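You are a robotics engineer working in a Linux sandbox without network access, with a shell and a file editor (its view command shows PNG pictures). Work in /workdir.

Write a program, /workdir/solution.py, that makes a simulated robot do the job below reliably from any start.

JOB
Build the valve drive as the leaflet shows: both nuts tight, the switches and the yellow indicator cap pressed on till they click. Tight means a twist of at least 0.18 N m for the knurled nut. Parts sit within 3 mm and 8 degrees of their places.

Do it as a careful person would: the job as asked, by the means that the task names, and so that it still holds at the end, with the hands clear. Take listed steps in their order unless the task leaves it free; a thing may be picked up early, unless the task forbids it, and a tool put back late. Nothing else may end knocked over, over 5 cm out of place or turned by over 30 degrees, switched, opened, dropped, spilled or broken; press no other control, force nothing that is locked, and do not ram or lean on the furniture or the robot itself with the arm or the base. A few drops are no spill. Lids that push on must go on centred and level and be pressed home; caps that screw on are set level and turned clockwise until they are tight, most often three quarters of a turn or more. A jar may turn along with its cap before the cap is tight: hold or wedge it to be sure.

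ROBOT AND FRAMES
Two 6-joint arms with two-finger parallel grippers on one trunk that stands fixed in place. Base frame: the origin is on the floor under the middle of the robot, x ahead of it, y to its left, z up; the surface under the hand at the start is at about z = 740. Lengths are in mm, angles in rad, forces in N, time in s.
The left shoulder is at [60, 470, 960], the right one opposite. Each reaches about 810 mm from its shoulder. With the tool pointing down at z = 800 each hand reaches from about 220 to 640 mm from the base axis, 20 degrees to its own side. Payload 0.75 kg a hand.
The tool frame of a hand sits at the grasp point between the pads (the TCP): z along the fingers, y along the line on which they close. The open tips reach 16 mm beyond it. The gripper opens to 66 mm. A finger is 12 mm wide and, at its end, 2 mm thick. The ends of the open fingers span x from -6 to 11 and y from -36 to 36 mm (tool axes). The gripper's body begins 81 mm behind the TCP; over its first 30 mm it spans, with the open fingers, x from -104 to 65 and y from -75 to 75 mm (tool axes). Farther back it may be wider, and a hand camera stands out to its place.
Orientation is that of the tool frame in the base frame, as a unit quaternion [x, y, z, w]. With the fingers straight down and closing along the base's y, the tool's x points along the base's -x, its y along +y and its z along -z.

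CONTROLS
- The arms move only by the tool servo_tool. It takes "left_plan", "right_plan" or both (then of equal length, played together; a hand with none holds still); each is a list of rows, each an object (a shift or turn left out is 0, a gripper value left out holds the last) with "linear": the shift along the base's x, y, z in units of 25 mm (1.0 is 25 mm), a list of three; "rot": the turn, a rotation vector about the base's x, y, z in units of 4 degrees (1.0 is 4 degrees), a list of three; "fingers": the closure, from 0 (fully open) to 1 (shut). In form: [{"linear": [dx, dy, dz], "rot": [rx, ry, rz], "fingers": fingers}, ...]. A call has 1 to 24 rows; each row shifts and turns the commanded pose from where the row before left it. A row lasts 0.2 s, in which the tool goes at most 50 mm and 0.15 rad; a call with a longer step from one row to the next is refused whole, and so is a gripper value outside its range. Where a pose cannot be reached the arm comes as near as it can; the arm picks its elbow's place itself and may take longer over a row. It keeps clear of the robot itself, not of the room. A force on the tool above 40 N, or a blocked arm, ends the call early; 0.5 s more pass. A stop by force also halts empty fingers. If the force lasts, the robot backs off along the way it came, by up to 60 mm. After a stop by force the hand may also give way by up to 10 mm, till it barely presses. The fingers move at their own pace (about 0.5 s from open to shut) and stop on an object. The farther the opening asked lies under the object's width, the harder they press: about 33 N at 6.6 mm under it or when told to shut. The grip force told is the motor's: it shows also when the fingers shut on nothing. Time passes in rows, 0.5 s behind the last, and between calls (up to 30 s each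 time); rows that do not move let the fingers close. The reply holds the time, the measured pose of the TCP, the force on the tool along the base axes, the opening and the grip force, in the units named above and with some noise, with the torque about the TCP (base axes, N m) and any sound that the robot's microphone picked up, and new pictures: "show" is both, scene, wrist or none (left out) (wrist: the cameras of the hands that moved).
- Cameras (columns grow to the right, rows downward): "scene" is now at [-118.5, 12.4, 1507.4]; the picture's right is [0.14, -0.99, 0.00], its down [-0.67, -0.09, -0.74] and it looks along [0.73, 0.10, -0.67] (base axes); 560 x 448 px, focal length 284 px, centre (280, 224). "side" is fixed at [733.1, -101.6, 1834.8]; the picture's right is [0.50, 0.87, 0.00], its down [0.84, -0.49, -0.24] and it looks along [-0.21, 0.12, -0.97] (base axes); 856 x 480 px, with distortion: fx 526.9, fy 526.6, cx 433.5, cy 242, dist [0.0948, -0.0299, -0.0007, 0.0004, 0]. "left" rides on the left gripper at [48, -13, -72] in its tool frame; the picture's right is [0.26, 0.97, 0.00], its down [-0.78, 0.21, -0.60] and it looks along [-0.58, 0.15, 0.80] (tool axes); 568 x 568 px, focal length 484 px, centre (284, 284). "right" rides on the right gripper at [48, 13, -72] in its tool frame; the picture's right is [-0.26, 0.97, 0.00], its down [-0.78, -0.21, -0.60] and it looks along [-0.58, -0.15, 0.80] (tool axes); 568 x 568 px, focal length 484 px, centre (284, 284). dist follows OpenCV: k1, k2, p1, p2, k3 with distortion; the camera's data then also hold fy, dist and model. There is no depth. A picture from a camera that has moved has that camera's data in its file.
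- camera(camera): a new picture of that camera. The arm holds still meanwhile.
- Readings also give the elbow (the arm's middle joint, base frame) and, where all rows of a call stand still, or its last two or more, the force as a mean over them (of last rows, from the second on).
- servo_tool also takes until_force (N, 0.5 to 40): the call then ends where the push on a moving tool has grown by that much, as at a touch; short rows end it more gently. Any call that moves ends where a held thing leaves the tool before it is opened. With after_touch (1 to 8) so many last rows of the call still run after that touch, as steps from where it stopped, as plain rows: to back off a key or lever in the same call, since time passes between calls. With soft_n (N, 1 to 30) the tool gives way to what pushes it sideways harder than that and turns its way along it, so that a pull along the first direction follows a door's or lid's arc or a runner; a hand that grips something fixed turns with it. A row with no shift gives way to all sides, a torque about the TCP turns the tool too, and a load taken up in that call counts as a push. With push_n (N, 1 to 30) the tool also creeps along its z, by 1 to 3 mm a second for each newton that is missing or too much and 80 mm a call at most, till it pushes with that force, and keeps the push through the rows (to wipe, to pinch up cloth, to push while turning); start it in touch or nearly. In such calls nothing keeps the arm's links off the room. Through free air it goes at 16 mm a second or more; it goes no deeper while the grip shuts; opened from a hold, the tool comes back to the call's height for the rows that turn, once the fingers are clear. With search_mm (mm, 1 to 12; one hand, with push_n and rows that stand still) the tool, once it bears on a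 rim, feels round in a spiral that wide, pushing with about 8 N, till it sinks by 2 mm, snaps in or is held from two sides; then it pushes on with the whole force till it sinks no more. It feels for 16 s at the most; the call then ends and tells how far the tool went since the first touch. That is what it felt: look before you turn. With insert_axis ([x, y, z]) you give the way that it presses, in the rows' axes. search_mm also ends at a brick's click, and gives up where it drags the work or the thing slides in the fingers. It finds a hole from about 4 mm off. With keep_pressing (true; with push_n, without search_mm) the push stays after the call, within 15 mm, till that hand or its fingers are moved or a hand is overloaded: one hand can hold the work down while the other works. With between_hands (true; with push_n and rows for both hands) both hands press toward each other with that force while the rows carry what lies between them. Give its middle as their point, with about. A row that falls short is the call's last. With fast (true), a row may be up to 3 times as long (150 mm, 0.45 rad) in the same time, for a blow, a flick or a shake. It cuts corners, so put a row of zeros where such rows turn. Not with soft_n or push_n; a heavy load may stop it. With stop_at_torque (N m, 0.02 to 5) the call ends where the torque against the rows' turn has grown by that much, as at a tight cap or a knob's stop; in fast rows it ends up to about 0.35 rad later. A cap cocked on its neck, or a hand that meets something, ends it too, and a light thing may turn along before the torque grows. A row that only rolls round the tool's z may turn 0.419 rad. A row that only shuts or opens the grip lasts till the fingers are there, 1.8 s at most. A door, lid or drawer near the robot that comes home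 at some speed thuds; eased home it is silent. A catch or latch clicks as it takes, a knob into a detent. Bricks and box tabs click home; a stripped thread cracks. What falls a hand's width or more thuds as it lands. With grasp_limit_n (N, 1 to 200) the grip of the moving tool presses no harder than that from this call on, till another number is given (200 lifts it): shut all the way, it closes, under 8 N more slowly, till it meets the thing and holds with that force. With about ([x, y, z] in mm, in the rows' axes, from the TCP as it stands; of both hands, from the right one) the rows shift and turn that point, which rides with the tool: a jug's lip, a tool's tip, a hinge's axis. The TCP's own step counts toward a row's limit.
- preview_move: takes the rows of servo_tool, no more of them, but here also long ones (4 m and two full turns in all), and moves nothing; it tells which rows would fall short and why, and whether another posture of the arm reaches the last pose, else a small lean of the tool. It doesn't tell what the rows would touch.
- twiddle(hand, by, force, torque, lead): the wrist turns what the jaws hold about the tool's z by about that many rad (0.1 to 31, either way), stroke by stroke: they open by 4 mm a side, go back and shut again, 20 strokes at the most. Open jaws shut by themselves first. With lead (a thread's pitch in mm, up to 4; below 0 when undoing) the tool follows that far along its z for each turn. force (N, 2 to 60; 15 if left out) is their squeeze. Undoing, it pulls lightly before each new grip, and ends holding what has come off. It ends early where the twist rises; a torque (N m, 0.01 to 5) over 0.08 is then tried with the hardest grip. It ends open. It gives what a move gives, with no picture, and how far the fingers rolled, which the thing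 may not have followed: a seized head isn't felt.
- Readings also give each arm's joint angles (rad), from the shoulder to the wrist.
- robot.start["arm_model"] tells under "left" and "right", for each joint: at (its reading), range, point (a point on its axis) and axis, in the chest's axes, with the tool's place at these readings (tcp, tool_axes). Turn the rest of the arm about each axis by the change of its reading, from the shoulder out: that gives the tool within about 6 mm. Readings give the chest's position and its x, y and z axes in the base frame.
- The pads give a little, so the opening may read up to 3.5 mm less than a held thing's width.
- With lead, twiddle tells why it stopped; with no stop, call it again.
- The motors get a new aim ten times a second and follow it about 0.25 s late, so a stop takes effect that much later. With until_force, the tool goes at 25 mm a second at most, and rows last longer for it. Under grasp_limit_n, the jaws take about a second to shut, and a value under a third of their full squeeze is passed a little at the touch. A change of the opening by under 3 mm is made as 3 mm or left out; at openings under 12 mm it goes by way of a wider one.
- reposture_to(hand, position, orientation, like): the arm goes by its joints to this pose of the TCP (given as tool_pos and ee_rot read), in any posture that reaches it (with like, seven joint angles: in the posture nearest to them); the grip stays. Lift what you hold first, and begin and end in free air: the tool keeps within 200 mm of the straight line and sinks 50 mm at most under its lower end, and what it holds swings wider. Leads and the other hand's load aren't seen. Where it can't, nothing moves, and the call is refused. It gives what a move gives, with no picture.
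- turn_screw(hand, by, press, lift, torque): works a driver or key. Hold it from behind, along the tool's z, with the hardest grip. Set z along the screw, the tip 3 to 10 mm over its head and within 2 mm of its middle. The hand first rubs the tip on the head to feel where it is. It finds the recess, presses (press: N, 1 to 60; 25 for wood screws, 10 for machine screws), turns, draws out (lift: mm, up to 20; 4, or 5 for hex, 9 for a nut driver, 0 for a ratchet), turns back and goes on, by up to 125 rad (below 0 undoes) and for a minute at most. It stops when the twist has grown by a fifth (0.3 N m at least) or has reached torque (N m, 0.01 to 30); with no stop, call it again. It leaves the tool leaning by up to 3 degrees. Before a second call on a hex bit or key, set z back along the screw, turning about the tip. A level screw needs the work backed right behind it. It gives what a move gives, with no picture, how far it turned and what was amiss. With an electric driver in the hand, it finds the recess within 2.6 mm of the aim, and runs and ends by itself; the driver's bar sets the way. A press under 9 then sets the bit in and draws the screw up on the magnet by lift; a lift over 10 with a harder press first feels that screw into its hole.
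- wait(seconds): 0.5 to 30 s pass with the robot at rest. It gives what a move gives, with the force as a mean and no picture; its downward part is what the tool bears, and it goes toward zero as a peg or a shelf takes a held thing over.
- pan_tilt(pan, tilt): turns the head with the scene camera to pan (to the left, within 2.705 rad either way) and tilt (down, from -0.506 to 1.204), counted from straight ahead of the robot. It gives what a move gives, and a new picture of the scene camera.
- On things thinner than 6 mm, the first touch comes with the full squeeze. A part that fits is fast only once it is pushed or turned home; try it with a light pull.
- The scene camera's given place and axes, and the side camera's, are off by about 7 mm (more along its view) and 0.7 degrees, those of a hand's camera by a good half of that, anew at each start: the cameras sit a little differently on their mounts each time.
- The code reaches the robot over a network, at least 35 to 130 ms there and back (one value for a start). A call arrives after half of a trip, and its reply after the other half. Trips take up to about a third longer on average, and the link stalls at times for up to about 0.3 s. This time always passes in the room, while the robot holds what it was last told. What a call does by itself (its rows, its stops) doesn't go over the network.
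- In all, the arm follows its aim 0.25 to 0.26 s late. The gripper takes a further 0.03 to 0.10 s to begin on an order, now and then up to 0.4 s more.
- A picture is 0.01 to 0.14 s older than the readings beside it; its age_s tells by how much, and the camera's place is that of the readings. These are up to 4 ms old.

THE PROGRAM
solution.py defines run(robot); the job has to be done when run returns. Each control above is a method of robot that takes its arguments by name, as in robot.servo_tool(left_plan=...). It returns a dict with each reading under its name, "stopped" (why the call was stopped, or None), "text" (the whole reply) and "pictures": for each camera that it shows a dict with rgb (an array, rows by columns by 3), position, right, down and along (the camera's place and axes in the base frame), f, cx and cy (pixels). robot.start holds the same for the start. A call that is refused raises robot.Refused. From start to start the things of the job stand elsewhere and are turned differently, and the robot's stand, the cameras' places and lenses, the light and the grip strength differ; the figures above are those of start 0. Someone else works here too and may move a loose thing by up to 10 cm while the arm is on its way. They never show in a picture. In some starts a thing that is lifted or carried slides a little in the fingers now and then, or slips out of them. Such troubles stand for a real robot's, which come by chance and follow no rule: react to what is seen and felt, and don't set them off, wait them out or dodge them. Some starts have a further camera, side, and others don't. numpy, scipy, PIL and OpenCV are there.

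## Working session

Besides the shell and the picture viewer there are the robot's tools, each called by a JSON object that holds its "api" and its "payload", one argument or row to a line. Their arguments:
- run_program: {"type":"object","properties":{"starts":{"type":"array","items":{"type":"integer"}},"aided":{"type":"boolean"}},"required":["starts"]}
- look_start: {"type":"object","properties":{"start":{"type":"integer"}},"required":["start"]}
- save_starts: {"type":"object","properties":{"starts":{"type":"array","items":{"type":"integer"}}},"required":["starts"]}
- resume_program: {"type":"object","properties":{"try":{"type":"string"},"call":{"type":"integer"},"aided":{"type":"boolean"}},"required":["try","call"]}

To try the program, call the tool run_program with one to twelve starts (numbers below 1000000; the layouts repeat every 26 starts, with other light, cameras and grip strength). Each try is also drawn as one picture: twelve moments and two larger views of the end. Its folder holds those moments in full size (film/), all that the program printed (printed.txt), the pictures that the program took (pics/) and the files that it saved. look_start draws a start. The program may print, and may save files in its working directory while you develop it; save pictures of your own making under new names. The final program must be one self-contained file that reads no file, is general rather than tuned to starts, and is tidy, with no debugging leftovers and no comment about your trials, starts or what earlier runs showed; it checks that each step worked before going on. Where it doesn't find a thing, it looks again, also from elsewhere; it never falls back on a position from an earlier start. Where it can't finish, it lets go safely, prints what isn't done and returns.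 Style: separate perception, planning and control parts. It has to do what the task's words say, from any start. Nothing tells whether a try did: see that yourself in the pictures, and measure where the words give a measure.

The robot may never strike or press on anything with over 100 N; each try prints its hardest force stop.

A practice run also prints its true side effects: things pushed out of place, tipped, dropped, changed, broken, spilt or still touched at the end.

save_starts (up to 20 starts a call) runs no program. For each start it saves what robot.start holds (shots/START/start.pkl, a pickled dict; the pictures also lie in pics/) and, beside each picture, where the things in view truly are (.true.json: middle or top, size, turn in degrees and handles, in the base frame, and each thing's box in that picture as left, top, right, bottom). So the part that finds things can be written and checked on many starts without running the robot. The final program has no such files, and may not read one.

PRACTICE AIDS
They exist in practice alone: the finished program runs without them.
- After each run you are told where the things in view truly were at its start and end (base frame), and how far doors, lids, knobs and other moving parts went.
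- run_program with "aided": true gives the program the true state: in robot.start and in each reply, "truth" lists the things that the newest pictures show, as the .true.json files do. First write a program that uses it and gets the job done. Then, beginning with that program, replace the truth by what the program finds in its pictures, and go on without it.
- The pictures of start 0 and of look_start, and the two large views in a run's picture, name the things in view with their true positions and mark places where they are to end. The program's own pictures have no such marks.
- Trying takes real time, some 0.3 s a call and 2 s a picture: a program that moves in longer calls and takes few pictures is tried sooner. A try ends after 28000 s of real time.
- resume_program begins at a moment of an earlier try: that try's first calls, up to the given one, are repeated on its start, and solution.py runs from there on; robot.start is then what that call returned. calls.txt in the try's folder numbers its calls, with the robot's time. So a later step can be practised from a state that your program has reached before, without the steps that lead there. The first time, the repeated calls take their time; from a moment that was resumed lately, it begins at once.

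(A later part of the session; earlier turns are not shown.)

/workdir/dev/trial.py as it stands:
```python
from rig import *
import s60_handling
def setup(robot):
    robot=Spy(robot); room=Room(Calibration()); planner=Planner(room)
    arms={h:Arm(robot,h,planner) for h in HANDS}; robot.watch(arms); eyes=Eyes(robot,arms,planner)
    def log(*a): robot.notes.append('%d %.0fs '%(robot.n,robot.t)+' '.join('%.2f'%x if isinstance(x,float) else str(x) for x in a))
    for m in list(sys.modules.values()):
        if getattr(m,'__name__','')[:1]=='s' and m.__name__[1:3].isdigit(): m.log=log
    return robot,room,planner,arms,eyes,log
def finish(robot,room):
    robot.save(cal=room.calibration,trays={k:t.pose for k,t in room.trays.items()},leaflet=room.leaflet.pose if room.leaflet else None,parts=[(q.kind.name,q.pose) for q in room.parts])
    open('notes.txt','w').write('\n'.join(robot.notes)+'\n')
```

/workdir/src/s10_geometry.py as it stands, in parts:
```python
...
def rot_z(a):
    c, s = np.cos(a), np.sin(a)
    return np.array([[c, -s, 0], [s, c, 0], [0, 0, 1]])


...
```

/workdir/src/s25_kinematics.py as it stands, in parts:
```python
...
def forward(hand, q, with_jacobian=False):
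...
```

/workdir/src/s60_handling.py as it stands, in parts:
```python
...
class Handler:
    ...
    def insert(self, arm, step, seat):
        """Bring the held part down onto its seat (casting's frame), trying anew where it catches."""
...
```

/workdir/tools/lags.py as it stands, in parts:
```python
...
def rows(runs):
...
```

```bash
cd /workdir && cat > tools/lagfit.py <<'E'
import sys; sys.path.insert(0,'/workdir/tools')
from lags import *
R=[r for r in rows([int(a) for a in sys.argv[1].split(',')]) if not set(r['stack'])&{'lower','grip','set_down','press','stroke','search'} and np.abs(r['path'][-1]-r['path'][0]).max()>1e-4]
def feats(q): return np.array([1,np.sin(q[1]),np.sin(q[1]+q[2]),np.sin(q[1]+q[2]+q[4])])
def predict(x,r):
    f=x[:6]; g=feats(r['q']); sag=np.array([0,x[6:10]@g,x[10:14]@g,0,x[14]+x[15]*g[3],0]); f=f+np.array([x[16],x[17],x[18],0,0,0])*(g[1]-.5)
    q=r['q0'].copy()
    for c in r['path']: q=np.clip(q,c-(sag+f)*1e-3,c-(sag-f)*1e-3)
    return q
def res(x):
    out=[]
    for r in R:
        e=r['J']@(r['q']-predict(x,r)); b=rot_z(-SIDE[r['h']]*r['q'][0]); out.append(np.r_[b@e[:3],b@e[3:]*200])
    return np.array(out)
for r in R: r['J']=forward(r['h'],r['q'],True)[1]
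x0=np.r_[1.8,13,6.5,2,2,1.5,-19,0,0,0,-7,0,0,0,-3,0,0,0,0]
print(len(R),res(x0).std(0).round(2))
s=least_squares(lambda x:np.r_[res(x).ravel(),(x-x0)*.05],x0,loss='soft_l1',diff_step=1e-2,max_nfev=15); np.set_printoptions(precision=2); print(s.x); E=res(s.x); print(E.std(0))
for key in dict.fromkeys((r['start'],r['h']) for r in R):
    I=[i for i,r in enumerate(R) if (r['start'],r['h'])==key]; e=E[I]
    if len(I)>8: print(key,len(I),'mean',e.mean(0),'sd',e.std(0),'lag1',[round(np.corrcoef(e[1:,k],e[:-1,k])[0,1],1) for k in range(6)])
if len(sys.argv)>2:
  np.set_printoptions(precision=1)
  for r,e in zip(R,E):
    if r['start']==int(sys.argv[2]) and r['h']=='left' and 55<r['n']<150: print(r['n'],'%-8s'%[s for s in r['stack'] if s not in('play','follow','move','<genexpr>')][0],e,r['q'][:3])
E
python3 tools/lagfit.py 14 2
```

```text
199 [1.1 2.5 2.7 0.6 1.3 0.8]
[  2.14  14.22   6.87   3.86   2.61   2.74 -10.78 -12.26  -4.62 -10.93  -0.82  -1.07  -5.97   9.54   0.29   1.19   3.33  10.55   0.71]
[1.   2.2  1.17 0.62 0.67 0.79]
(10, 'left') 16 mean [ 0.1  -0.46  0.2  -0.07  0.11 -0.17] sd [0.64 1.12 0.71 0.62 0.59 0.8 ] lag1 [np.float64(-0.4), np.float64(-0.4), np.float64(-0.1), np.float64(-0.0), np.float64(0.1), np.float64(0.2)]
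(10, 'right') 11 mean [-0.3  -0.51 -0.05 -0.13  0.3   0.36] sd [0.9  2.19 0.5  0.47 0.56 1.07] lag1 [np.float64(0.3), np.float64(-0.2), np.float64(-0.3), np.float64(0.4), np.float64(0.3), np.float64(-0.4)]
(2, 'left') 98 mean [-0.06 -0.51 -0.04 -0.1   0.2  -0.16] sd [1.11 0.99 1.15 0.54 0.7  0.53] lag1 [np.float64(0.3), np.float64(0.3), np.float64(0.3), np.float64(-0.2), np.float64(0.0), np.float64(-0.0)]
(2, 'right') 18 mean [-0.39  0.12  0.08  0.2   0.13  0.35] sd [1.23 1.38 1.45 0.64 0.76 0.71] lag1 [np.float64(-0.1), np.float64(-0.3), np.float64(0.0), np.float64(-0.1), np.float64(-0.0), np.float64(-0.2)]
(4, 'left') 46 mean [ 0.17 -2.96  0.19 -0.41  0.02 -0.45] sd [0.69 3.28 1.35 0.72 0.6  0.98] lag1 [np.float64(-0.2), np.float64(0.8), np.float64(0.2), np.float64(0.3), np.float64(-0.0), np.float64(0.4)]
(4, 'right') 10 mean [ 0.34  0.41  0.37 -0.09  0.03  0.56] sd [0.92 1.1  0.73 0.65 0.77 0.72] lag1 [np.float64(0.7), np.float64(-0.3), np.float64(0.4), np.float64(-0.3), np.float64(0.4), np.float64(-0.1)]
57 release  [-0.3 -0.3 -0.4 -0.4 -0.1 -0.2] [0.9 0.6 1.4]
60 travel   [ 1.1 -2.5 -0.5 -0.7 -0.2 -0.5] [0.2 0.2 2.2]
62 pick     [ 1.7 -2.1  0.6 -0.8  0.5 -0. ] [0.2 0.3 2.2]
63 pick     [ 1.  -0.9  0.8 -0.5 -0.  -0.2] [0.2 0.4 2.2]
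65 pick     [ 1.1 -0.3  0.4  0.5  0.5 -0.7] [0.2 0.3 2.2]
67 travel   [-2.2 -2.9 -0.9 -0.8 -0.5 -0.5] [0.8 0.5 1.4]
69 aim      [-1.3  1.   0.7 -0.  -0.5  0.4] [0.8 0.6 1.4]
71 settle   [ 0.4 -0.4  1.3 -0.4 -0.6 -0.2] [0.8 0.6 1.4]
72 settle   [-0.  -0.1  1.  -0.1 -0.3  0. ] [0.8 0.6 1.4]
73 settle   [-0.1  0.5 -0.2  0.5  0.1  0.2] [0.8 0.6 1.4]
77 release  [ 0.1 -0.6 -1.  -0.5 -0.4 -0.7] [0.8 0.6 1.4]
80 travel   [ 0.4 -0.4 -0.4 -0.2  0.2 -0. ] [0.4 0.2 2.2]
82 pick     [-0.1  0.2 -0.3  0.4  1.4 -0.6] [0.4 0.3 2.2]
83 pick     [-0.1 -0.1  0.3  0.3 -0.1 -0.6] [0.4 0.3 2.2]
85 pick     [ 0.4 -0.3  0.4 -0.8  0.1  0.2] [0.4 0.3 2.2]
87 travel   [-0.1 -0.8  0.7 -0.1  1.  -0.7] [0.8 0.6 1.4]
89 aim      [ 0.6 -0.4 -0.2 -0.4  0.8 -0.7] [0.8 0.6 1.4]
91 settle   [ 0.4 -0.4  0.8 -0.4 -0.   0.6] [0.8 0.6 1.4]
95 release  [-0.6 -0.2 -0.3 -0.2 -0.5 -1. ] [0.8 0.6 1.4]
98 travel   [-1.3 -1.   0.4 -0.3  0.1  0.5] [-0.2  0.4  1.9]
100 pick     [-1.  -0.6  0.3 -0.  -0.1 -0. ] [-0.2  0.4  2. ]
101 pick     [-1.5  0.2 -0.6  0.6  1.   0.5] [-0.2  0.5  2. ]
103 pick     [ 0.7 -0.3  0.2 -0.3 -0.1  0.4] [-0.2  0.4  2. ]
105 travel   [ 3.7 -1.5 -0.3  0.5 -0.5 -0.2] [0.8 0.6 1.3]
107 aim      [ 1.4 -0.8  0.3 -0.1 -0.4 -0.3] [0.7 0.6 1.4]
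109 settle   [-0.2 -0.5 -1.2  0.   1.2 -1. ] [0.7 0.6 1.4]
110 settle   [0.1 0.5 0.3 0.5 0.  0.8] [0.7 0.6 1.4]
111 settle   [-0.   0.2  0.2  0.4  0.1  0.3] [0.8 0.6 1.4]
115 aim      [-0.7  0.1  0.4  0.4  0.4 -0.8] [0.8 0.6 1.4]
117 settle   [0.3 0.2 1.  0.6 0.2 0.8] [0.8 0.6 1.4]
121 release  [ 0.4 -0.7  0.4  0.   1.2 -0.6] [0.7 0.6 1.4]
124 travel   [ 2.2 -2.2 -0.5 -0.3 -0.4 -0.3] [-0.3  0.1  2.4]
126 pick     [ 2.3 -1.   0.8 -0.6 -0.  -0.6] [-0.3  0.1  2.4]
127 pick     [ 0.1  0.2 -0.   1.   0.3  0.1] [-0.3  0.2  2.4]
128 settle   [-0.2  0.4 -0.   0.6  0.6  0.5] [-0.3  0.2  2.4]
129 settle   [0.4 0.  0.4 0.  0.3 0.5] [-0.3  0.2  2.4]
131 pick     [ 0.6 -0.1  0.   0.6  0.4  0.8] [-0.3  0.1  2.4]
133 travel   [ 0.4 -1.3 -1.4 -1.6  0.6 -0.5] [0.7 0.6 1.3]
135 aim      [-0.5 -0.1  0.1 -0.2  0.4 -0.8] [0.7 0.6 1.4]
137 settle   [ 0.2 -0.6 -0.3 -0.2 -0.3 -0.6] [0.7 0.6 1.4]
138 settle   [-2.1 -0.  -2.5 -0.   2.2 -0. ] [0.7 0.6 1.4]
139 settle   [ 0.8 -0.4  0.7 -0.4 -0.5  0.3] [0.7 0.6 1.4]
143 release  [-0.1  0.7 -1.1 -0.2 -0.1 -0.5] [0.6 0.6 1.4]
146 travel   [-0.7  1.1  2.8  0.5 -0.6 -0. ] [0.3 0.3 2. ]
148 pick     [-0.5  0.8  2.1  0.1  0.8  0.5] [0.3 0.3 2. ]
149 pick     [-0.3 -0.4  1.6  0.9  0.9 -0.2] [0.3 0.4 2. ]
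```

```bash
cd /workdir && ls src dev tools runs && wc -l src/* dev/*.py && cat solution.py
```

```text
dev:
__pycache__
data.py
kin.py
logs.py
rig.py
simple.py
survey_data.py
trial.py
viz.py

runs:
003_start0
004_start0
005_start0
006_start0
007_start0
007_start20
007_start3
008_start1
008_start2
009_start0
009_start1
009_start2
009_start3
009_start4
009_start5
009_start6
009_start7
010_start10
010_start13
010_start2
010_start4
010_start7
011_start0
011_start1
011_start2
012_start0
012_start1
013_start0
013_start1
013_start3
013_start5
013_start6
013_start8
014_start10
014_start2
014_start4

src:
__pycache__
s10_geometry.py
s20_models.py
s22_job.py
s25_kinematics.py
s30_tracking.py
s35_calibration.py
s38_room.py
s40_finding.py
s42_spotting.py
s45_planning.py
s50_arm.py
s55_eyes.py
s60_handling.py

tools:
an1.py
an_ctl.py
an_ctl2.py
an_err.py
an_err2.py
fit_cast.py
fit_fingers.py
fit_parts.py
lagfit.py
lags.py
layouts.py
mont.py
plan_test.py
reach.py
spot_test.py
spot_view.py
      0 src/__pycache__
    234 src/s10_geometry.py
    198 src/s20_models.py
     87 src/s22_job.py
     66 src/s25_kinematics.py
    264 src/s30_tracking.py
     86 src/s35_calibration.py
     89 src/s38_room.py
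     44 src/s40_finding.py
    197 src/s42_spotting.py
    231 src/s45_planning.py
    188 src/s50_arm.py
    227 src/s55_eyes.py
    136 src/s60_handling.py
     28 dev/data.py
     35 dev/kin.py
     19 dev/logs.py
     46 dev/rig.py
     23 dev/simple.py
     20 dev/survey_data.py
     12 dev/trial.py
     44 dev/viz.py
   2274 totalwc: src/__pycache__: Is a directory
```

```bash
cd /workdir && cat src/s10_geometry.py src/s20_models.py src/s22_job.py
```

```text
import copy
import functools
import itertools

import cv2
import numpy as np
from scipy.optimize import least_squares
from scipy.spatial import ConvexHull
from scipy.spatial.transform import Rotation

# =====================================================================================
# Geometry: poses are 4 x 4 matrices, lengths are mm, angles are rad
# =====================================================================================

DEG = np.pi / 180
X, Y, Z = np.eye(3)


def rot_x(a):
    c, s = np.cos(a), np.sin(a)
    return np.array([[1, 0, 0], [0, c, -s], [0, s, c]])


def rot_y(a):
    c, s = np.cos(a), np.sin(a)
    return np.array([[c, 0, s], [0, 1, 0], [-s, 0, c]])


def rot_z(a):
    c, s = np.cos(a), np.sin(a)
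    return np.array([[c, -s, 0], [s, c, 0], [0, 0, 1]])


def rot(vector):
    return cv2.Rodrigues(np.asarray(vector, float))[0]


def rotvec(R):
    return Rotation.from_matrix(R).as_rotvec()


def pose(p=(0, 0, 0), R=None):
    T = np.eye(4)
    T[:3, 3] = p
    if R is not None:
        T[:3, :3] = R
    return T


def inv(T):
    return pose(-T[:3, :3].T @ T[:3, 3], T[:3, :3].T)


def apply(T, points):
    return np.asarray(points, float) @ T[:3, :3].T + T[:3, 3]


def nudged(T, step):
    """T shifted by step[:3] and turned about its own origin by step[3:] (parent's axes)."""
    return pose(T[:3, 3] + step[:3], rot(step[3:]) @ T[:3, :3])


def shifted(T, shift):
    return pose(T[:3, 3] + shift, T[:3, :3])


def turned(T, vector, centre):
    """T turned by a rotation vector about a point."""
    R = rot(vector)
    return pose(centre + R @ (T[:3, 3] - centre), R @ T[:3, :3])


def gap(goal, T):
    """The step that nudges T onto goal."""
    return np.r_[goal[:3, 3] - T[:3, 3], rotvec(goal[:3, :3] @ T[:3, :3].T)]


def norm(v):
    return float(np.linalg.norm(v))


def unit(v):
    return v / max(norm(v), 1e-9)


def wrap(angle, period=2 * np.pi):
    return (angle + period / 2) % period - period / 2


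def heading(v):
    return float(np.arctan2(v[1], v[0]))


def angle_between(a, b):
    return float(np.arccos(np.clip(unit(a) @ unit(b), -1, 1)))


def shortest_turn(a, b):
    """Rotation vector that takes direction a to direction b."""
    return unit(np.cross(a, b)) * angle_between(a, b)


def skew(v):
    return np.array([[0, -v[2], v[1]], [v[2], 0, -v[0]], [-v[1], v[0], 0]])


class Body:
    """A rigid shape: convex solids that hide and collide, and edges that show in pictures."""

    def __init__(self):
        self.cylinders = np.zeros((0, 5))    # x, y, radius, bottom, top
        self.hulls = []                      # (corners, planes)
        self.outlines = np.zeros((0, 6))     # cylinders whose sides show, and their weight
        self.points = np.zeros((0, 3))
        self.tangents = np.zeros((0, 3))
        self.weights = np.zeros(0)

    def edge(self, points, tangents, weight):
        if weight:
            self.points = np.vstack([self.points, points])
            self.tangents = np.vstack([self.tangents, np.broadcast_to(tangents, points.shape)])
            self.weights = np.r_[self.weights, np.full(len(points), float(weight))]
        return self

    def line(self, a, b, count, weight=1.0):
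        a, b = np.array(a, float), np.array(b, float)
        along = (np.arange(count)[:, None] + 0.5) / count
        return self.edge(a + along * (b - a), unit(b - a), weight)

    def circle(self, x, y, z, radius, count=32, weight=1.0, arc=(0, 2 * np.pi)):
        a = arc[0] + (arc[1] - arc[0]) * (np.arange(count) + 0.5) / count
        c, s, o = np.cos(a), np.sin(a), np.zeros(count)
        return self.edge(np.c_[x + radius * c, y + radius * s, z + o], np.c_[-s, c, o], weight)

    def cylinder(self, x, y, radius, bottom, top, sides=1.0):
        self.cylinders = np.vstack([self.cylinders, [x, y, radius, bottom, top]])
        if sides:
            self.outlines = np.vstack([self.outlines, [x, y, radius, bottom, top, sides]])
        return self

    def hull(self, corners):
        corners = np.array(corners, float)
        planes = np.unique(ConvexHull(corners).equations.round(5), axis=0)
        self.hulls.append((corners, planes))
        return self

    def box(self, xs, ys, zs):
        return self.hull(list(itertools.product(xs, ys, zs)))

    def rectangle(self, xs, ys, z, counts, weight=1.0):
        for y in ys:
            self.line((xs[0], y, z), (xs[1], y, z), counts[0], weight)
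        for x in xs:
            self.line((x, ys[0], z), (x, ys[1], z), counts[1], weight)
        return self

    def add(self, other, T, weight=1.0):
        """Join another body at pose T, which has to keep its cylinders upright."""
        def moved(rows):
            rows = rows.copy()
            rows[:, :2] = rows[:, :2] @ T[:2, :2].T + T[:2, 3]
            rows[:, 3:5] += T[2, 3]
            return rows
        self.cylinders = np.vstack([self.cylinders, moved(other.cylinders)])
        for corners, planes in other.hulls:
            self.hulls.append((apply(T, corners), planes @ inv(T)))
        if weight:
            self.outlines = np.vstack([self.outlines, moved(other.outlines) * [1, 1, 1, 1, 1, weight]])
            self.points = np.vstack([self.points, apply(T, other.points)])
            self.tangents = np.vstack([self.tangents, other.tangents @ T[:3, :3].T])
            self.weights = np.r_[self.weights, other.weights * weight]
        return self

    def corners(self):
        """Points whose convex hull holds all solids."""
        a = np.arange(8) * np.pi / 4
        rings = [np.c_[x + 1.08 * radius * np.cos(a), y + 1.08 * radius * np.sin(a), np.full(8, z)]
                 for x, y, radius, bottom, top in self.cylinders for z in (bottom, top)]
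        return np.vstack(rings + [corners for corners, _ in self.hulls])

    def edges(self, eye, per_side=8):
        """All edge samples as seen from eye, with the sides of the cylinders."""
        x, y, radius, bottom, top, weight = self.outlines.T
        away = np.hypot(eye[0] - x, eye[1] - y)
        half = np.arccos(np.clip(radius / np.maximum(away, 1e-6), 0, 1))
        angle = np.arctan2(eye[1] - y, eye[0] - x)[:, None] + half[:, None] * [-1, 1]
        sides = np.empty((len(x), 2, per_side, 3))
        sides[..., 0] = (x[:, None] + radius[:, None] * np.cos(angle))[..., None]
        sides[..., 1] = (y[:, None] + radius[:, None] * np.sin(angle))[..., None]
        along = (np.arange(per_side) + 1) / (per_side + 1)
        sides[..., 2] = (bottom[:, None] + (top - bottom)[:, None] * along)[:, None]
        weight = np.repeat(weight * (away > 1.5 * radius), 2 * per_side)
        sides = sides.reshape(-1, 3)
        return (np.vstack([self.points, sides]),
                np.vstack([self.tangents, np.tile(Z, (len(sides), 1))]),
                np.r_[self.weights, weight])

    def hides(self, points, eye, margin=-0.15):
        """Which of the points lie behind the solids, grown by margin, as seen from eye."""
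        ray = eye - points
        ray[np.abs(ray) < 1e-9] = 1e-9
        hidden = np.zeros(len(points), bool)
        if len(self.cylinders):
            x, y, radius, bottom, top = self.cylinders.T
            ox, oy = points[:, :1] - x, points[:, 1:2] - y
            a = ray[:, :1] ** 2 + ray[:, 1:2] ** 2
            b = (ox * ray[:, :1] + oy * ray[:, 1:2]) / a
            root = np.sqrt(np.maximum(b * b - (ox * ox + oy * oy - (radius + margin) ** 2) / a, 0))
            low = (bottom - margin - points[:, 2:]) / ray[:, 2:]
            high = (top + margin - points[:, 2:]) / ray[:, 2:]
            enter = np.maximum(np.maximum(-b - root, np.minimum(low, high)), 0)
            leave = np.minimum(np.minimum(-b + root, np.maximum(low, high)), 1)
            hidden |= (leave > enter).any(1)
        for _, planes in self.hulls:
            height = points @ planes[:, :3].T + planes[:, 3] - margin
            rate = ray @ planes[:, :3].T
            cross = -height / np.where(np.abs(rate) < 1e-9, 1e-9, rate)
            enter = np.where(rate <= -1e-9, cross, 0).max(1)
            leave = np.where(rate > -1e-9, cross, 1).min(1)
            hidden |= np.minimum(leave, 1) > np.maximum(enter, 0)
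        return hidden

    def distance(self, points):
        """Signed distance of points from the solids (a lower bound near the corners of hulls)."""
        nearest = np.full(points.shape[:-1], np.inf)
        if len(self.cylinders):
            x, y, radius, bottom, top = self.cylinders.T
            out = np.hypot(points[..., :1] - x, points[..., 1:2] - y) - radius
            up = np.maximum(bottom - points[..., 2:], points[..., 2:] - top)
            apart = np.hypot(np.maximum(out, 0), np.maximum(up, 0))
            nearest = (apart + np.minimum(np.maximum(out, up), 0)).min(-1)
        for _, planes in self.hulls:
            nearest = np.minimum(nearest, (points @ planes[:, :3].T + planes[:, 3]).max(-1))
        return nearest
from s10_geometry import *  # LINK

# =====================================================================================
# Shapes of the gripper, the casting and the parts
# =====================================================================================

HANDS = ("left", "right")
SIDE = {"left": -1, "right": 1}
FULL_OPENING = 66.0
TIP = np.array([4.2, 0.0, 16.0])         # middle of the fingertips in the tool frame


def nominal_mount(hand):
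    along = unit(np.array([-0.5766, -0.1529 * SIDE[hand], 0.8026]))
    right = unit(np.cross(along, Z))
    return pose([48.3, 12.94 * SIDE[hand], -72.0], np.c_[right, np.cross(along, right), along])


def finger_point(side, opening, x, back, out=0.0):
    """A point of a finger, back mm behind its tip and out mm outside its inner face."""
    return (x, side * (opening / 2 + 0.088 * back + out), TIP[2] - back)


def fingers_body(opening):
    body = Body()
    for side in (-1, 1):
        def at(x, back, out=0.0):
            return finger_point(side, opening, x, back, out)
        body.line(at(9.2, 0), at(-0.8, 0), 8, 1.5)
        body.line(at(-0.8, 0), at(-17.8, 50), 24)
        body.line(at(9.2, 0), at(19.2, 50), 16, 0.5)
        body.line(at(9.2, 0, 1.6), at(19.2, 50, 18.6), 24)
        body.line(at(3.1, 18), at(8.8, 46), 12, 0.5)
        body.line(at(3.1, 18), at(-6.6, 46), 12, 0.5)
    return body


def finger_solids(opening):
    body = Body()
    for side in (-1, 1):
        def section(xs, back, thick):
            return [finger_point(side, opening, x, back, out) for x in xs for out in (0, thick)]
        body.hull(section((-0.8, 9.2), 0, 1.6) + section((-26.3, 24.2), 75, 27))
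        body.hull(section((10, 21.5), 59, 23) + section((10, 29), 64, 26)
                  + section((10, 33), 72, 28) + section((10, 33), 85, 28))
    return body


@functools.lru_cache(64)
def gripper_points(hand, opening):
    """Points on the skin of the fingers and of the gripper's body (tool frame)."""
    fingers, body = [], []
    for side in (-1, 1):
        for back in (0, 3, 7, 12, 18, 25, 33, 42, 52, 62, 72):
            across = np.linspace(-0.8 - 0.34 * back, 9.2 + 0.2 * back + 9 * (back > 65), 3 + back // 20)
            fingers += [finger_point(side, opening, x, back, out)
                        for x in across for out in (0, 1.6 + 0.34 * back)]
    rail = (-24, 34), (-75, 75), (-104, -80)
    camera = (38, 64), (13 * SIDE[hand] - 13, 13 * SIDE[hand] + 13), (-97, -71)
    bracket = (-108, -58), (-26, 26), (-140, -99)
    for xs, ys, zs in (rail, camera, bracket):
        grid = [np.linspace(a, b, int((b - a) / 13) + 1) for a, b in (xs, ys)]
        body += [(x, y, z) for x in grid[0] for y in grid[1] for z in zs if z == zs[1] or x in xs or y in ys]
    return np.array(fingers), np.array(body)


# The casting's frame lies on the bench under its middle, with x toward the output wheel.
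BENCH_Z = 740.0
DECK = 24.0
MOTOR_X, PIN_X, BUSH_X, POST_X = -55.0, (-34.0, -10.0, 17.0), 47.0, (-96.0, 96.0)
SHOULDERS = (45.0, 52.0, 59.0)
RING_TOP, PIN_TOP, BUSH_TOP, POST_TOP = 29.0, 81.0, 65.0, 95.0
TRAY_FLOOR, TRAY_RIM, PLATE = 5.0, 9.0, 4.8
SWITCH_X, SWITCH_Y = 13.0, 16.3
LABEL_X, LABEL_Y = (-85.0, -25.3), (-20.3, -13.9)


def casting_body():
    body = Body()
    body.box((-124.6, 124.6), (-54.7, 54.7), (0, 13.3))
    body.rectangle((-124.6, 124.6), (-54.7, 54.7), 13.3, (50, 24))
    body.box((-111.1, 111.1), (-33.7, 33.7), (13.3, 22.5))
    body.rectangle((-111.1, 111.1), (-33.7, 33.7), 22.5, (44, 14), 0.7)
    for x, y in itertools.product((-76, 76), (-26, 26)):
        body.circle(x, y, DECK + 0.65, 3.5, 16, 1.5)
    body.cylinder(MOTOR_X, 0, 16, 22.5, RING_TOP, 0)
    body.circle(MOTOR_X, 0, 28.7, 15.6, 40, 0.7).circle(MOTOR_X, 0, DECK, 16, 40, 0.5)
    for x, shoulder in zip(PIN_X, SHOULDERS):
        body.cylinder(x, 0, 4, 22.5, shoulder - 0.2).cylinder(x, 0, 2.5, shoulder - 0.2, PIN_TOP - 2)
        body.circle(x, 0, shoulder - 0.2, 4, 12).circle(x, 0, DECK, 4, 12)
        body.circle(x, 0, PIN_TOP - 2, 2.5, 10, 0.5)
    body.cylinder(BUSH_X, 0, 10.5, 22.5, 53.5).cylinder(BUSH_X, 0, 7.4, 53.5, BUSH_TOP)
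    body.circle(BUSH_X, 0, BUSH_TOP, 7.4, 24).circle(BUSH_X, 0, BUSH_TOP, 4.9, 24)
    body.circle(BUSH_X, 0, 53.5, 7.4, 24).circle(BUSH_X, 0, 53.5, 10.5, 24, 0.5)
    body.circle(BUSH_X, 0, DECK, 10.5, 24)
    for x in POST_X:
        body.cylinder(x, 0, 3.8, 22.5, POST_TOP - 1)
        body.circle(x, 0, DECK, 3.8, 12).circle(x, 0, POST_TOP - 1.2, 3.8, 12, 0.5)
    return body


def tray_body(side):
    """The rim and the rests of a tray; its floor is left out."""
    body = Body()
    for s in (-1, 1):
        body.box((s * 101, s * 105), (-119, 119), (0, 9)).box((-105, 105), (s * 115, s * 119), (0, 9))
        if side == "right":
            xs, ys = (37, 89), (s * 67, s * 75)
            body.box(xs, ys, (0, 14.5)).rectangle(xs, ys, 14.5, (12, 2))
    if side == "left":
        body.cylinder(67, -79, 8.4, 0, 20.4).circle(67, -79, 20.4, 8.4, 16).circle(67, -79, 20.4, 5.5, 16)
    body.rectangle((-105, 105), (-119, 119), 9, (36, 40))
    return body.rectangle((-101, 101), (-115, 115), 9, (24, 26), 0.4)


def leaflet_body():
    """The sheet on its stand: x points away from the reader, the origin is under its lower edge."""
    def at(y, up):
        return up * np.sin(30 * DEG), y, up * np.cos(30 * DEG)
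    body = Body().hull([at(y, up) for y in (-210, 210) for up in (0, 297)] + [(160, -210, 0), (160, 210, 0)])
    for y in (-210, 210):
        body.line(at(y, 0), at(y, 297), 30)
    return body.line(at(-210, 0), at(210, 0), 40).line(at(-210, 297), at(210, 297), 40)


def toothed(body, count, z):
    """Add the upper edges of a ring of module 1 teeth."""
    radius = count / 2
    for k in range(count):
        def at(out, aside):
            return rot_z(2 * np.pi * k / count) @ [radius + out, aside, z]
        body.line(at(1.05, -0.35), at(1.05, 0.35), 1, 0.7)
        for s in (-1, 1):
            body.line(at(-0.6, s * (radius - 0.6) / radius), at(0.8, s * 0.5), 1)
    return body


def motor_body():
    body = Body().cylinder(0, 0, 14, 0, 19, 0.5).cylinder(0, 0, 6, 19, 29, 0).circle(0, 0, 29.2, 1.4, 10)
    for z in (9, 15.5, 19):
        body.circle(0, 0, z, 14.1, 40)
    return toothed(body, 12, 29)


def gear_body(teeth):
    body = Body().cylinder(0, 0, teeth / 2 - 0.5, 0, 5.8, 0).cylinder(0, 0, 6, 5.8, 15, 0)
    return toothed(body.circle(0, 0, 15, 2.55, 20, 2), teeth, 5.8)


def wheel_body():
    body = Body().cylinder(0, 0, 4.5, 0, 24, 0.5).cylinder(0, 0, 23.5, 24, 29.8, 0)
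    body.cylinder(0, 0, 5.05, 29.8, 67.8, 2).circle(0, 0, 69, 3.85, 20).circle(0, 0, 29.8, 5.05, 20)
    return toothed(body, 48, 29.8)


def sleeve_body():
    body = Body().cylinder(0, 0, 9.1, 0, 52, 2).circle(0, 0, 0, 9.1).circle(0, 0, 52, 9.1)
    return body.circle(0, 0, 52, 5.5, 20, 0.5).circle(0, 0, 51.9, 4.1, 20, 0.7)


def plate_body():
    xs, ys = (-110, 110), (-26.05, 26.05)
    body = Body().box(xs, ys, (0, PLATE)).rectangle(xs, ys, PLATE, (60, 16)).rectangle(xs, ys, 0, (60, 16), 0.5)
    for x, radius in zip(POST_X + PIN_X + (BUSH_X,), (4.3, 4.3, 2.95, 2.95, 2.95, 5.5)):
        body.circle(x, 0, PLATE, radius, 20, 1.5)
    for x, y in itertools.product((SWITCH_X - 9, SWITCH_X + 9), (-SWITCH_Y, SWITCH_Y)):
        body.cylinder(x, y, 1.4, PLATE, 12, 0.7).circle(x, y, PLATE, 1.4, 8, 0.5)
    return body.rectangle(LABEL_X, LABEL_Y, PLATE + 0.1, (24, 5))


def nut_body():
    body = Body().cylinder(0, 0, 12.6, 0, 14, 0.5).circle(0, 0, 14, 12.35, 48)
    return body.circle(0, 0, 14, 4.3, 24).circle(0, 0, 0.2, 12.7, 48, 0.4)


def switch_body():
    xs, ys, button = (-13.75, 13.75), (-5.7, 5.7), ((-3.9, 3.9), (-2.45, 2.45))
    body = Body().box(xs, ys, (0, 16.7)).box(*button, (16.7, 18.8))
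    for z, weight in ((0, 1), (9, 0.5), (16.7, 1)):
        body.rectangle(xs, ys, z, (14, 6), weight)
    for x, y in itertools.product(xs, ys):
        body.line((x, y, 0), (x, y, 16.7), 9)
    return body.rectangle(*button, 16.7, (6, 4)).rectangle(*button, 18.8, (6, 4))


def cam_body():
    """The nose points along -y."""
    body = Body().cylinder(0, 0, 11.5, 0, 9).cylinder(0, -10.7, 5, 0, 9)
    for z, weight in ((9, 1), (0, 0.7)):
        body.circle(0, 0, z, 11.5, 40, weight, (-65 * DEG, 245 * DEG))
        body.circle(0, -10.7, z, 5, 14, weight, (175 * DEG, 365 * DEG))
    return body.circle(0, 0, 9, 6.3, 20, 0.4).circle(0, 0, 8.9, 5.15, 24)


def cap_body():
    body = Body().cylinder(0, 0, 13, 0, 12.5).cylinder(0, 0, 11, 12.5, 15, 0).circle(0, 0, 0, 13, 40)
    body.circle(0, 0, 12.5, 13, 40, 0.7).circle(0, 0, 15, 11, 40, 0.5)
    return body.rectangle((-10, 10), (-1.35, 1.35), 15.1, (14, 3))
from s20_models import *  # LINK

# =====================================================================================
# The job: the kinds of part, how each can be held, and the leaflet's steps
# =====================================================================================


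def annulus(z, radius, bore):
    a = np.arange(36) * 2.4
    r = np.linspace(bore + 0.25 * (radius - bore), radius - 0.2 * (radius - bore), 36)
    return np.c_[r * np.cos(a), r * np.sin(a), np.full(36, z)]


def lattice(xs, ys, zs):
    return np.array(list(itertools.product(xs, ys, zs)), float)


class Kind:
    """A kind of part. Its frame is under its middle, with z up as it is fitted."""

    def __init__(self, name, body, side, copies, holds, face, colour, yaw_period=0.0, marks=None):
        self.name, self.body = name, body
        self.side = side                 # the tray that it lies on or near
        self.copies = copies             # turns about z that leave it the same; 0 for a round part
        self.holds = holds               # (azimuths, width, places for the fingertips from best to worst)
        self.face = face                 # (height, radius, bore) of its most telling round face
        self.colour = colour
        self.marks = marks or [(colour, annulus(*face))]      # (colour, points that show it)
        self.yaw_period = yaw_period     # of the teeth, or of the whole outline
        corners = body.corners()
        self.height = float(corners[:, 2].max())
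        self.radius = float(np.linalg.norm(corners[:, :2], axis=1).max())


def all_round(width, *heights):
    return [([0], width, [(0, 0, z) for z in heights])]


def gear_kind(name, teeth, colour):
    return Kind(name, gear_body(teeth), "left", 0, all_round(11, 7.5), (5.8, teeth / 2 - 1, 3), colour,
                2 * np.pi / teeth)


def cam_kind(colour):
    azimuths = [a + turn for a in (-8, 0, 8, 57, 65, 75, 90, 105, 115, 123) for turn in (0, 180)]
    holds = [([a], 27.2 if abs(wrap(a, 180)) < 30 else 23, [(0, -2.1 * (abs(wrap(a, 180)) < 30), z) for z in (2.2, 4.8)])
             for a in azimuths]
    return Kind(colour + " cam", cam_body(), "right", 1, holds, (9, 11.5, 6.3), colour, 2 * np.pi)


MOTOR = Kind("motor", motor_body(), "left", 0, all_round(28, 8.5, 12), (29, 6, 1.5), "brass", np.pi / 6)
GEARS = gear_kind("white gear", 30, "white"), gear_kind("yellow gear", 36, "yellow"), gear_kind("red gear", 42, "red")
WHEEL = Kind("output wheel", wheel_body(), "left", 0, all_round(10, 35, 46, 58), (29.8, 23, 6), "black", np.pi / 24)
SLEEVE = Kind("sleeve", sleeve_body(), "left", 0, all_round(18, 30, 42), (52, 9, 5), "beige")
TOP_PLATE = Kind("top plate", plate_body(), "right", 1,
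                 [([0, 180], 52, [(x, 0, z) for z in (-2.5, 1.2) for x in (0, -12, 12, -26, 26)])], None, "teal",
                 marks=[("teal", lattice(range(-83, -26, 4), (-19.5, -14.7), [PLATE]))])
NUT = Kind("nut", nut_body(), "right", 0, all_round(26, 3.5, 7), (14, 12.3, 4.6), "brass")
SWITCH = Kind("switch", switch_body(), "right", 2, [([0], 12, [(0, 0, 8)]), ([90], 28, [(0, 0, 8)])], (11, 8, 0), "black",
              marks=[("black", np.vstack([lattice((-10, -7, 7, 10), (-5.7, 5.7), (4, 8, 12)),
                                          lattice((-11, -8, 8, 11), (-3, 3), (0, 16.7))])),
                     ("orange", np.vstack([lattice((-2, 0, 2), (-1, 1), [18.8]), lattice((-2, 0, 2), (-2.45, 2.45), [17.9])]))])
CAMS = cam_kind("green"), cam_kind("orange")
CAP = Kind("indicator cap", cap_body(), "right", 2, [(range(0, 180, 15), 26, [(0, 0, 3.5), (0, 0, 6.5)])],
           (15, 11.5, 0), "yellow", np.pi)


class Step:
    """One part of the leaflet: its seat on the casting, and the heights at which it meets a guide."""

    def __init__(self, kind, x, y, z, *entries):
        self.kind, self.seat, self.entries = kind, pose([x, y, z]), entries


PLATE_Z = DECK + 52
PLATE_TOP = PLATE_Z + PLATE
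SHAFT_TOP = 110.5
STEPS = ([Step(MOTOR, MOTOR_X, 0, DECK, RING_TOP)]
         + [Step(gear, x, 0, z, PIN_TOP + 1) for gear, x, z in zip(GEARS, PIN_X, SHOULDERS)]
         + [Step(WHEEL, BUSH_X, 0, SHAFT_TOP - 69, BUSH_TOP)]
         + [Step(SLEEVE, x, 0, DECK, POST_TOP) for x in POST_X]
         + [Step(TOP_PLATE, 0, 0, PLATE_Z, SHAFT_TOP, POST_TOP)]
         + [Step(NUT, x, 0, PLATE_TOP, POST_TOP) for x in POST_X]
         + [Step(SWITCH, SWITCH_X, y, PLATE_TOP, PLATE_Z + 13) for y in (-SWITCH_Y, SWITCH_Y)]
         + [Step(cam, BUSH_X, 0, PLATE_TOP + 9 * i, SHAFT_TOP) for i, cam in enumerate(CAMS)]
         + [Step(CAP, BUSH_X, 0, PLATE_TOP + 19, SHAFT_TOP)])
KINDS = list(dict.fromkeys(step.kind for step in STEPS))
```

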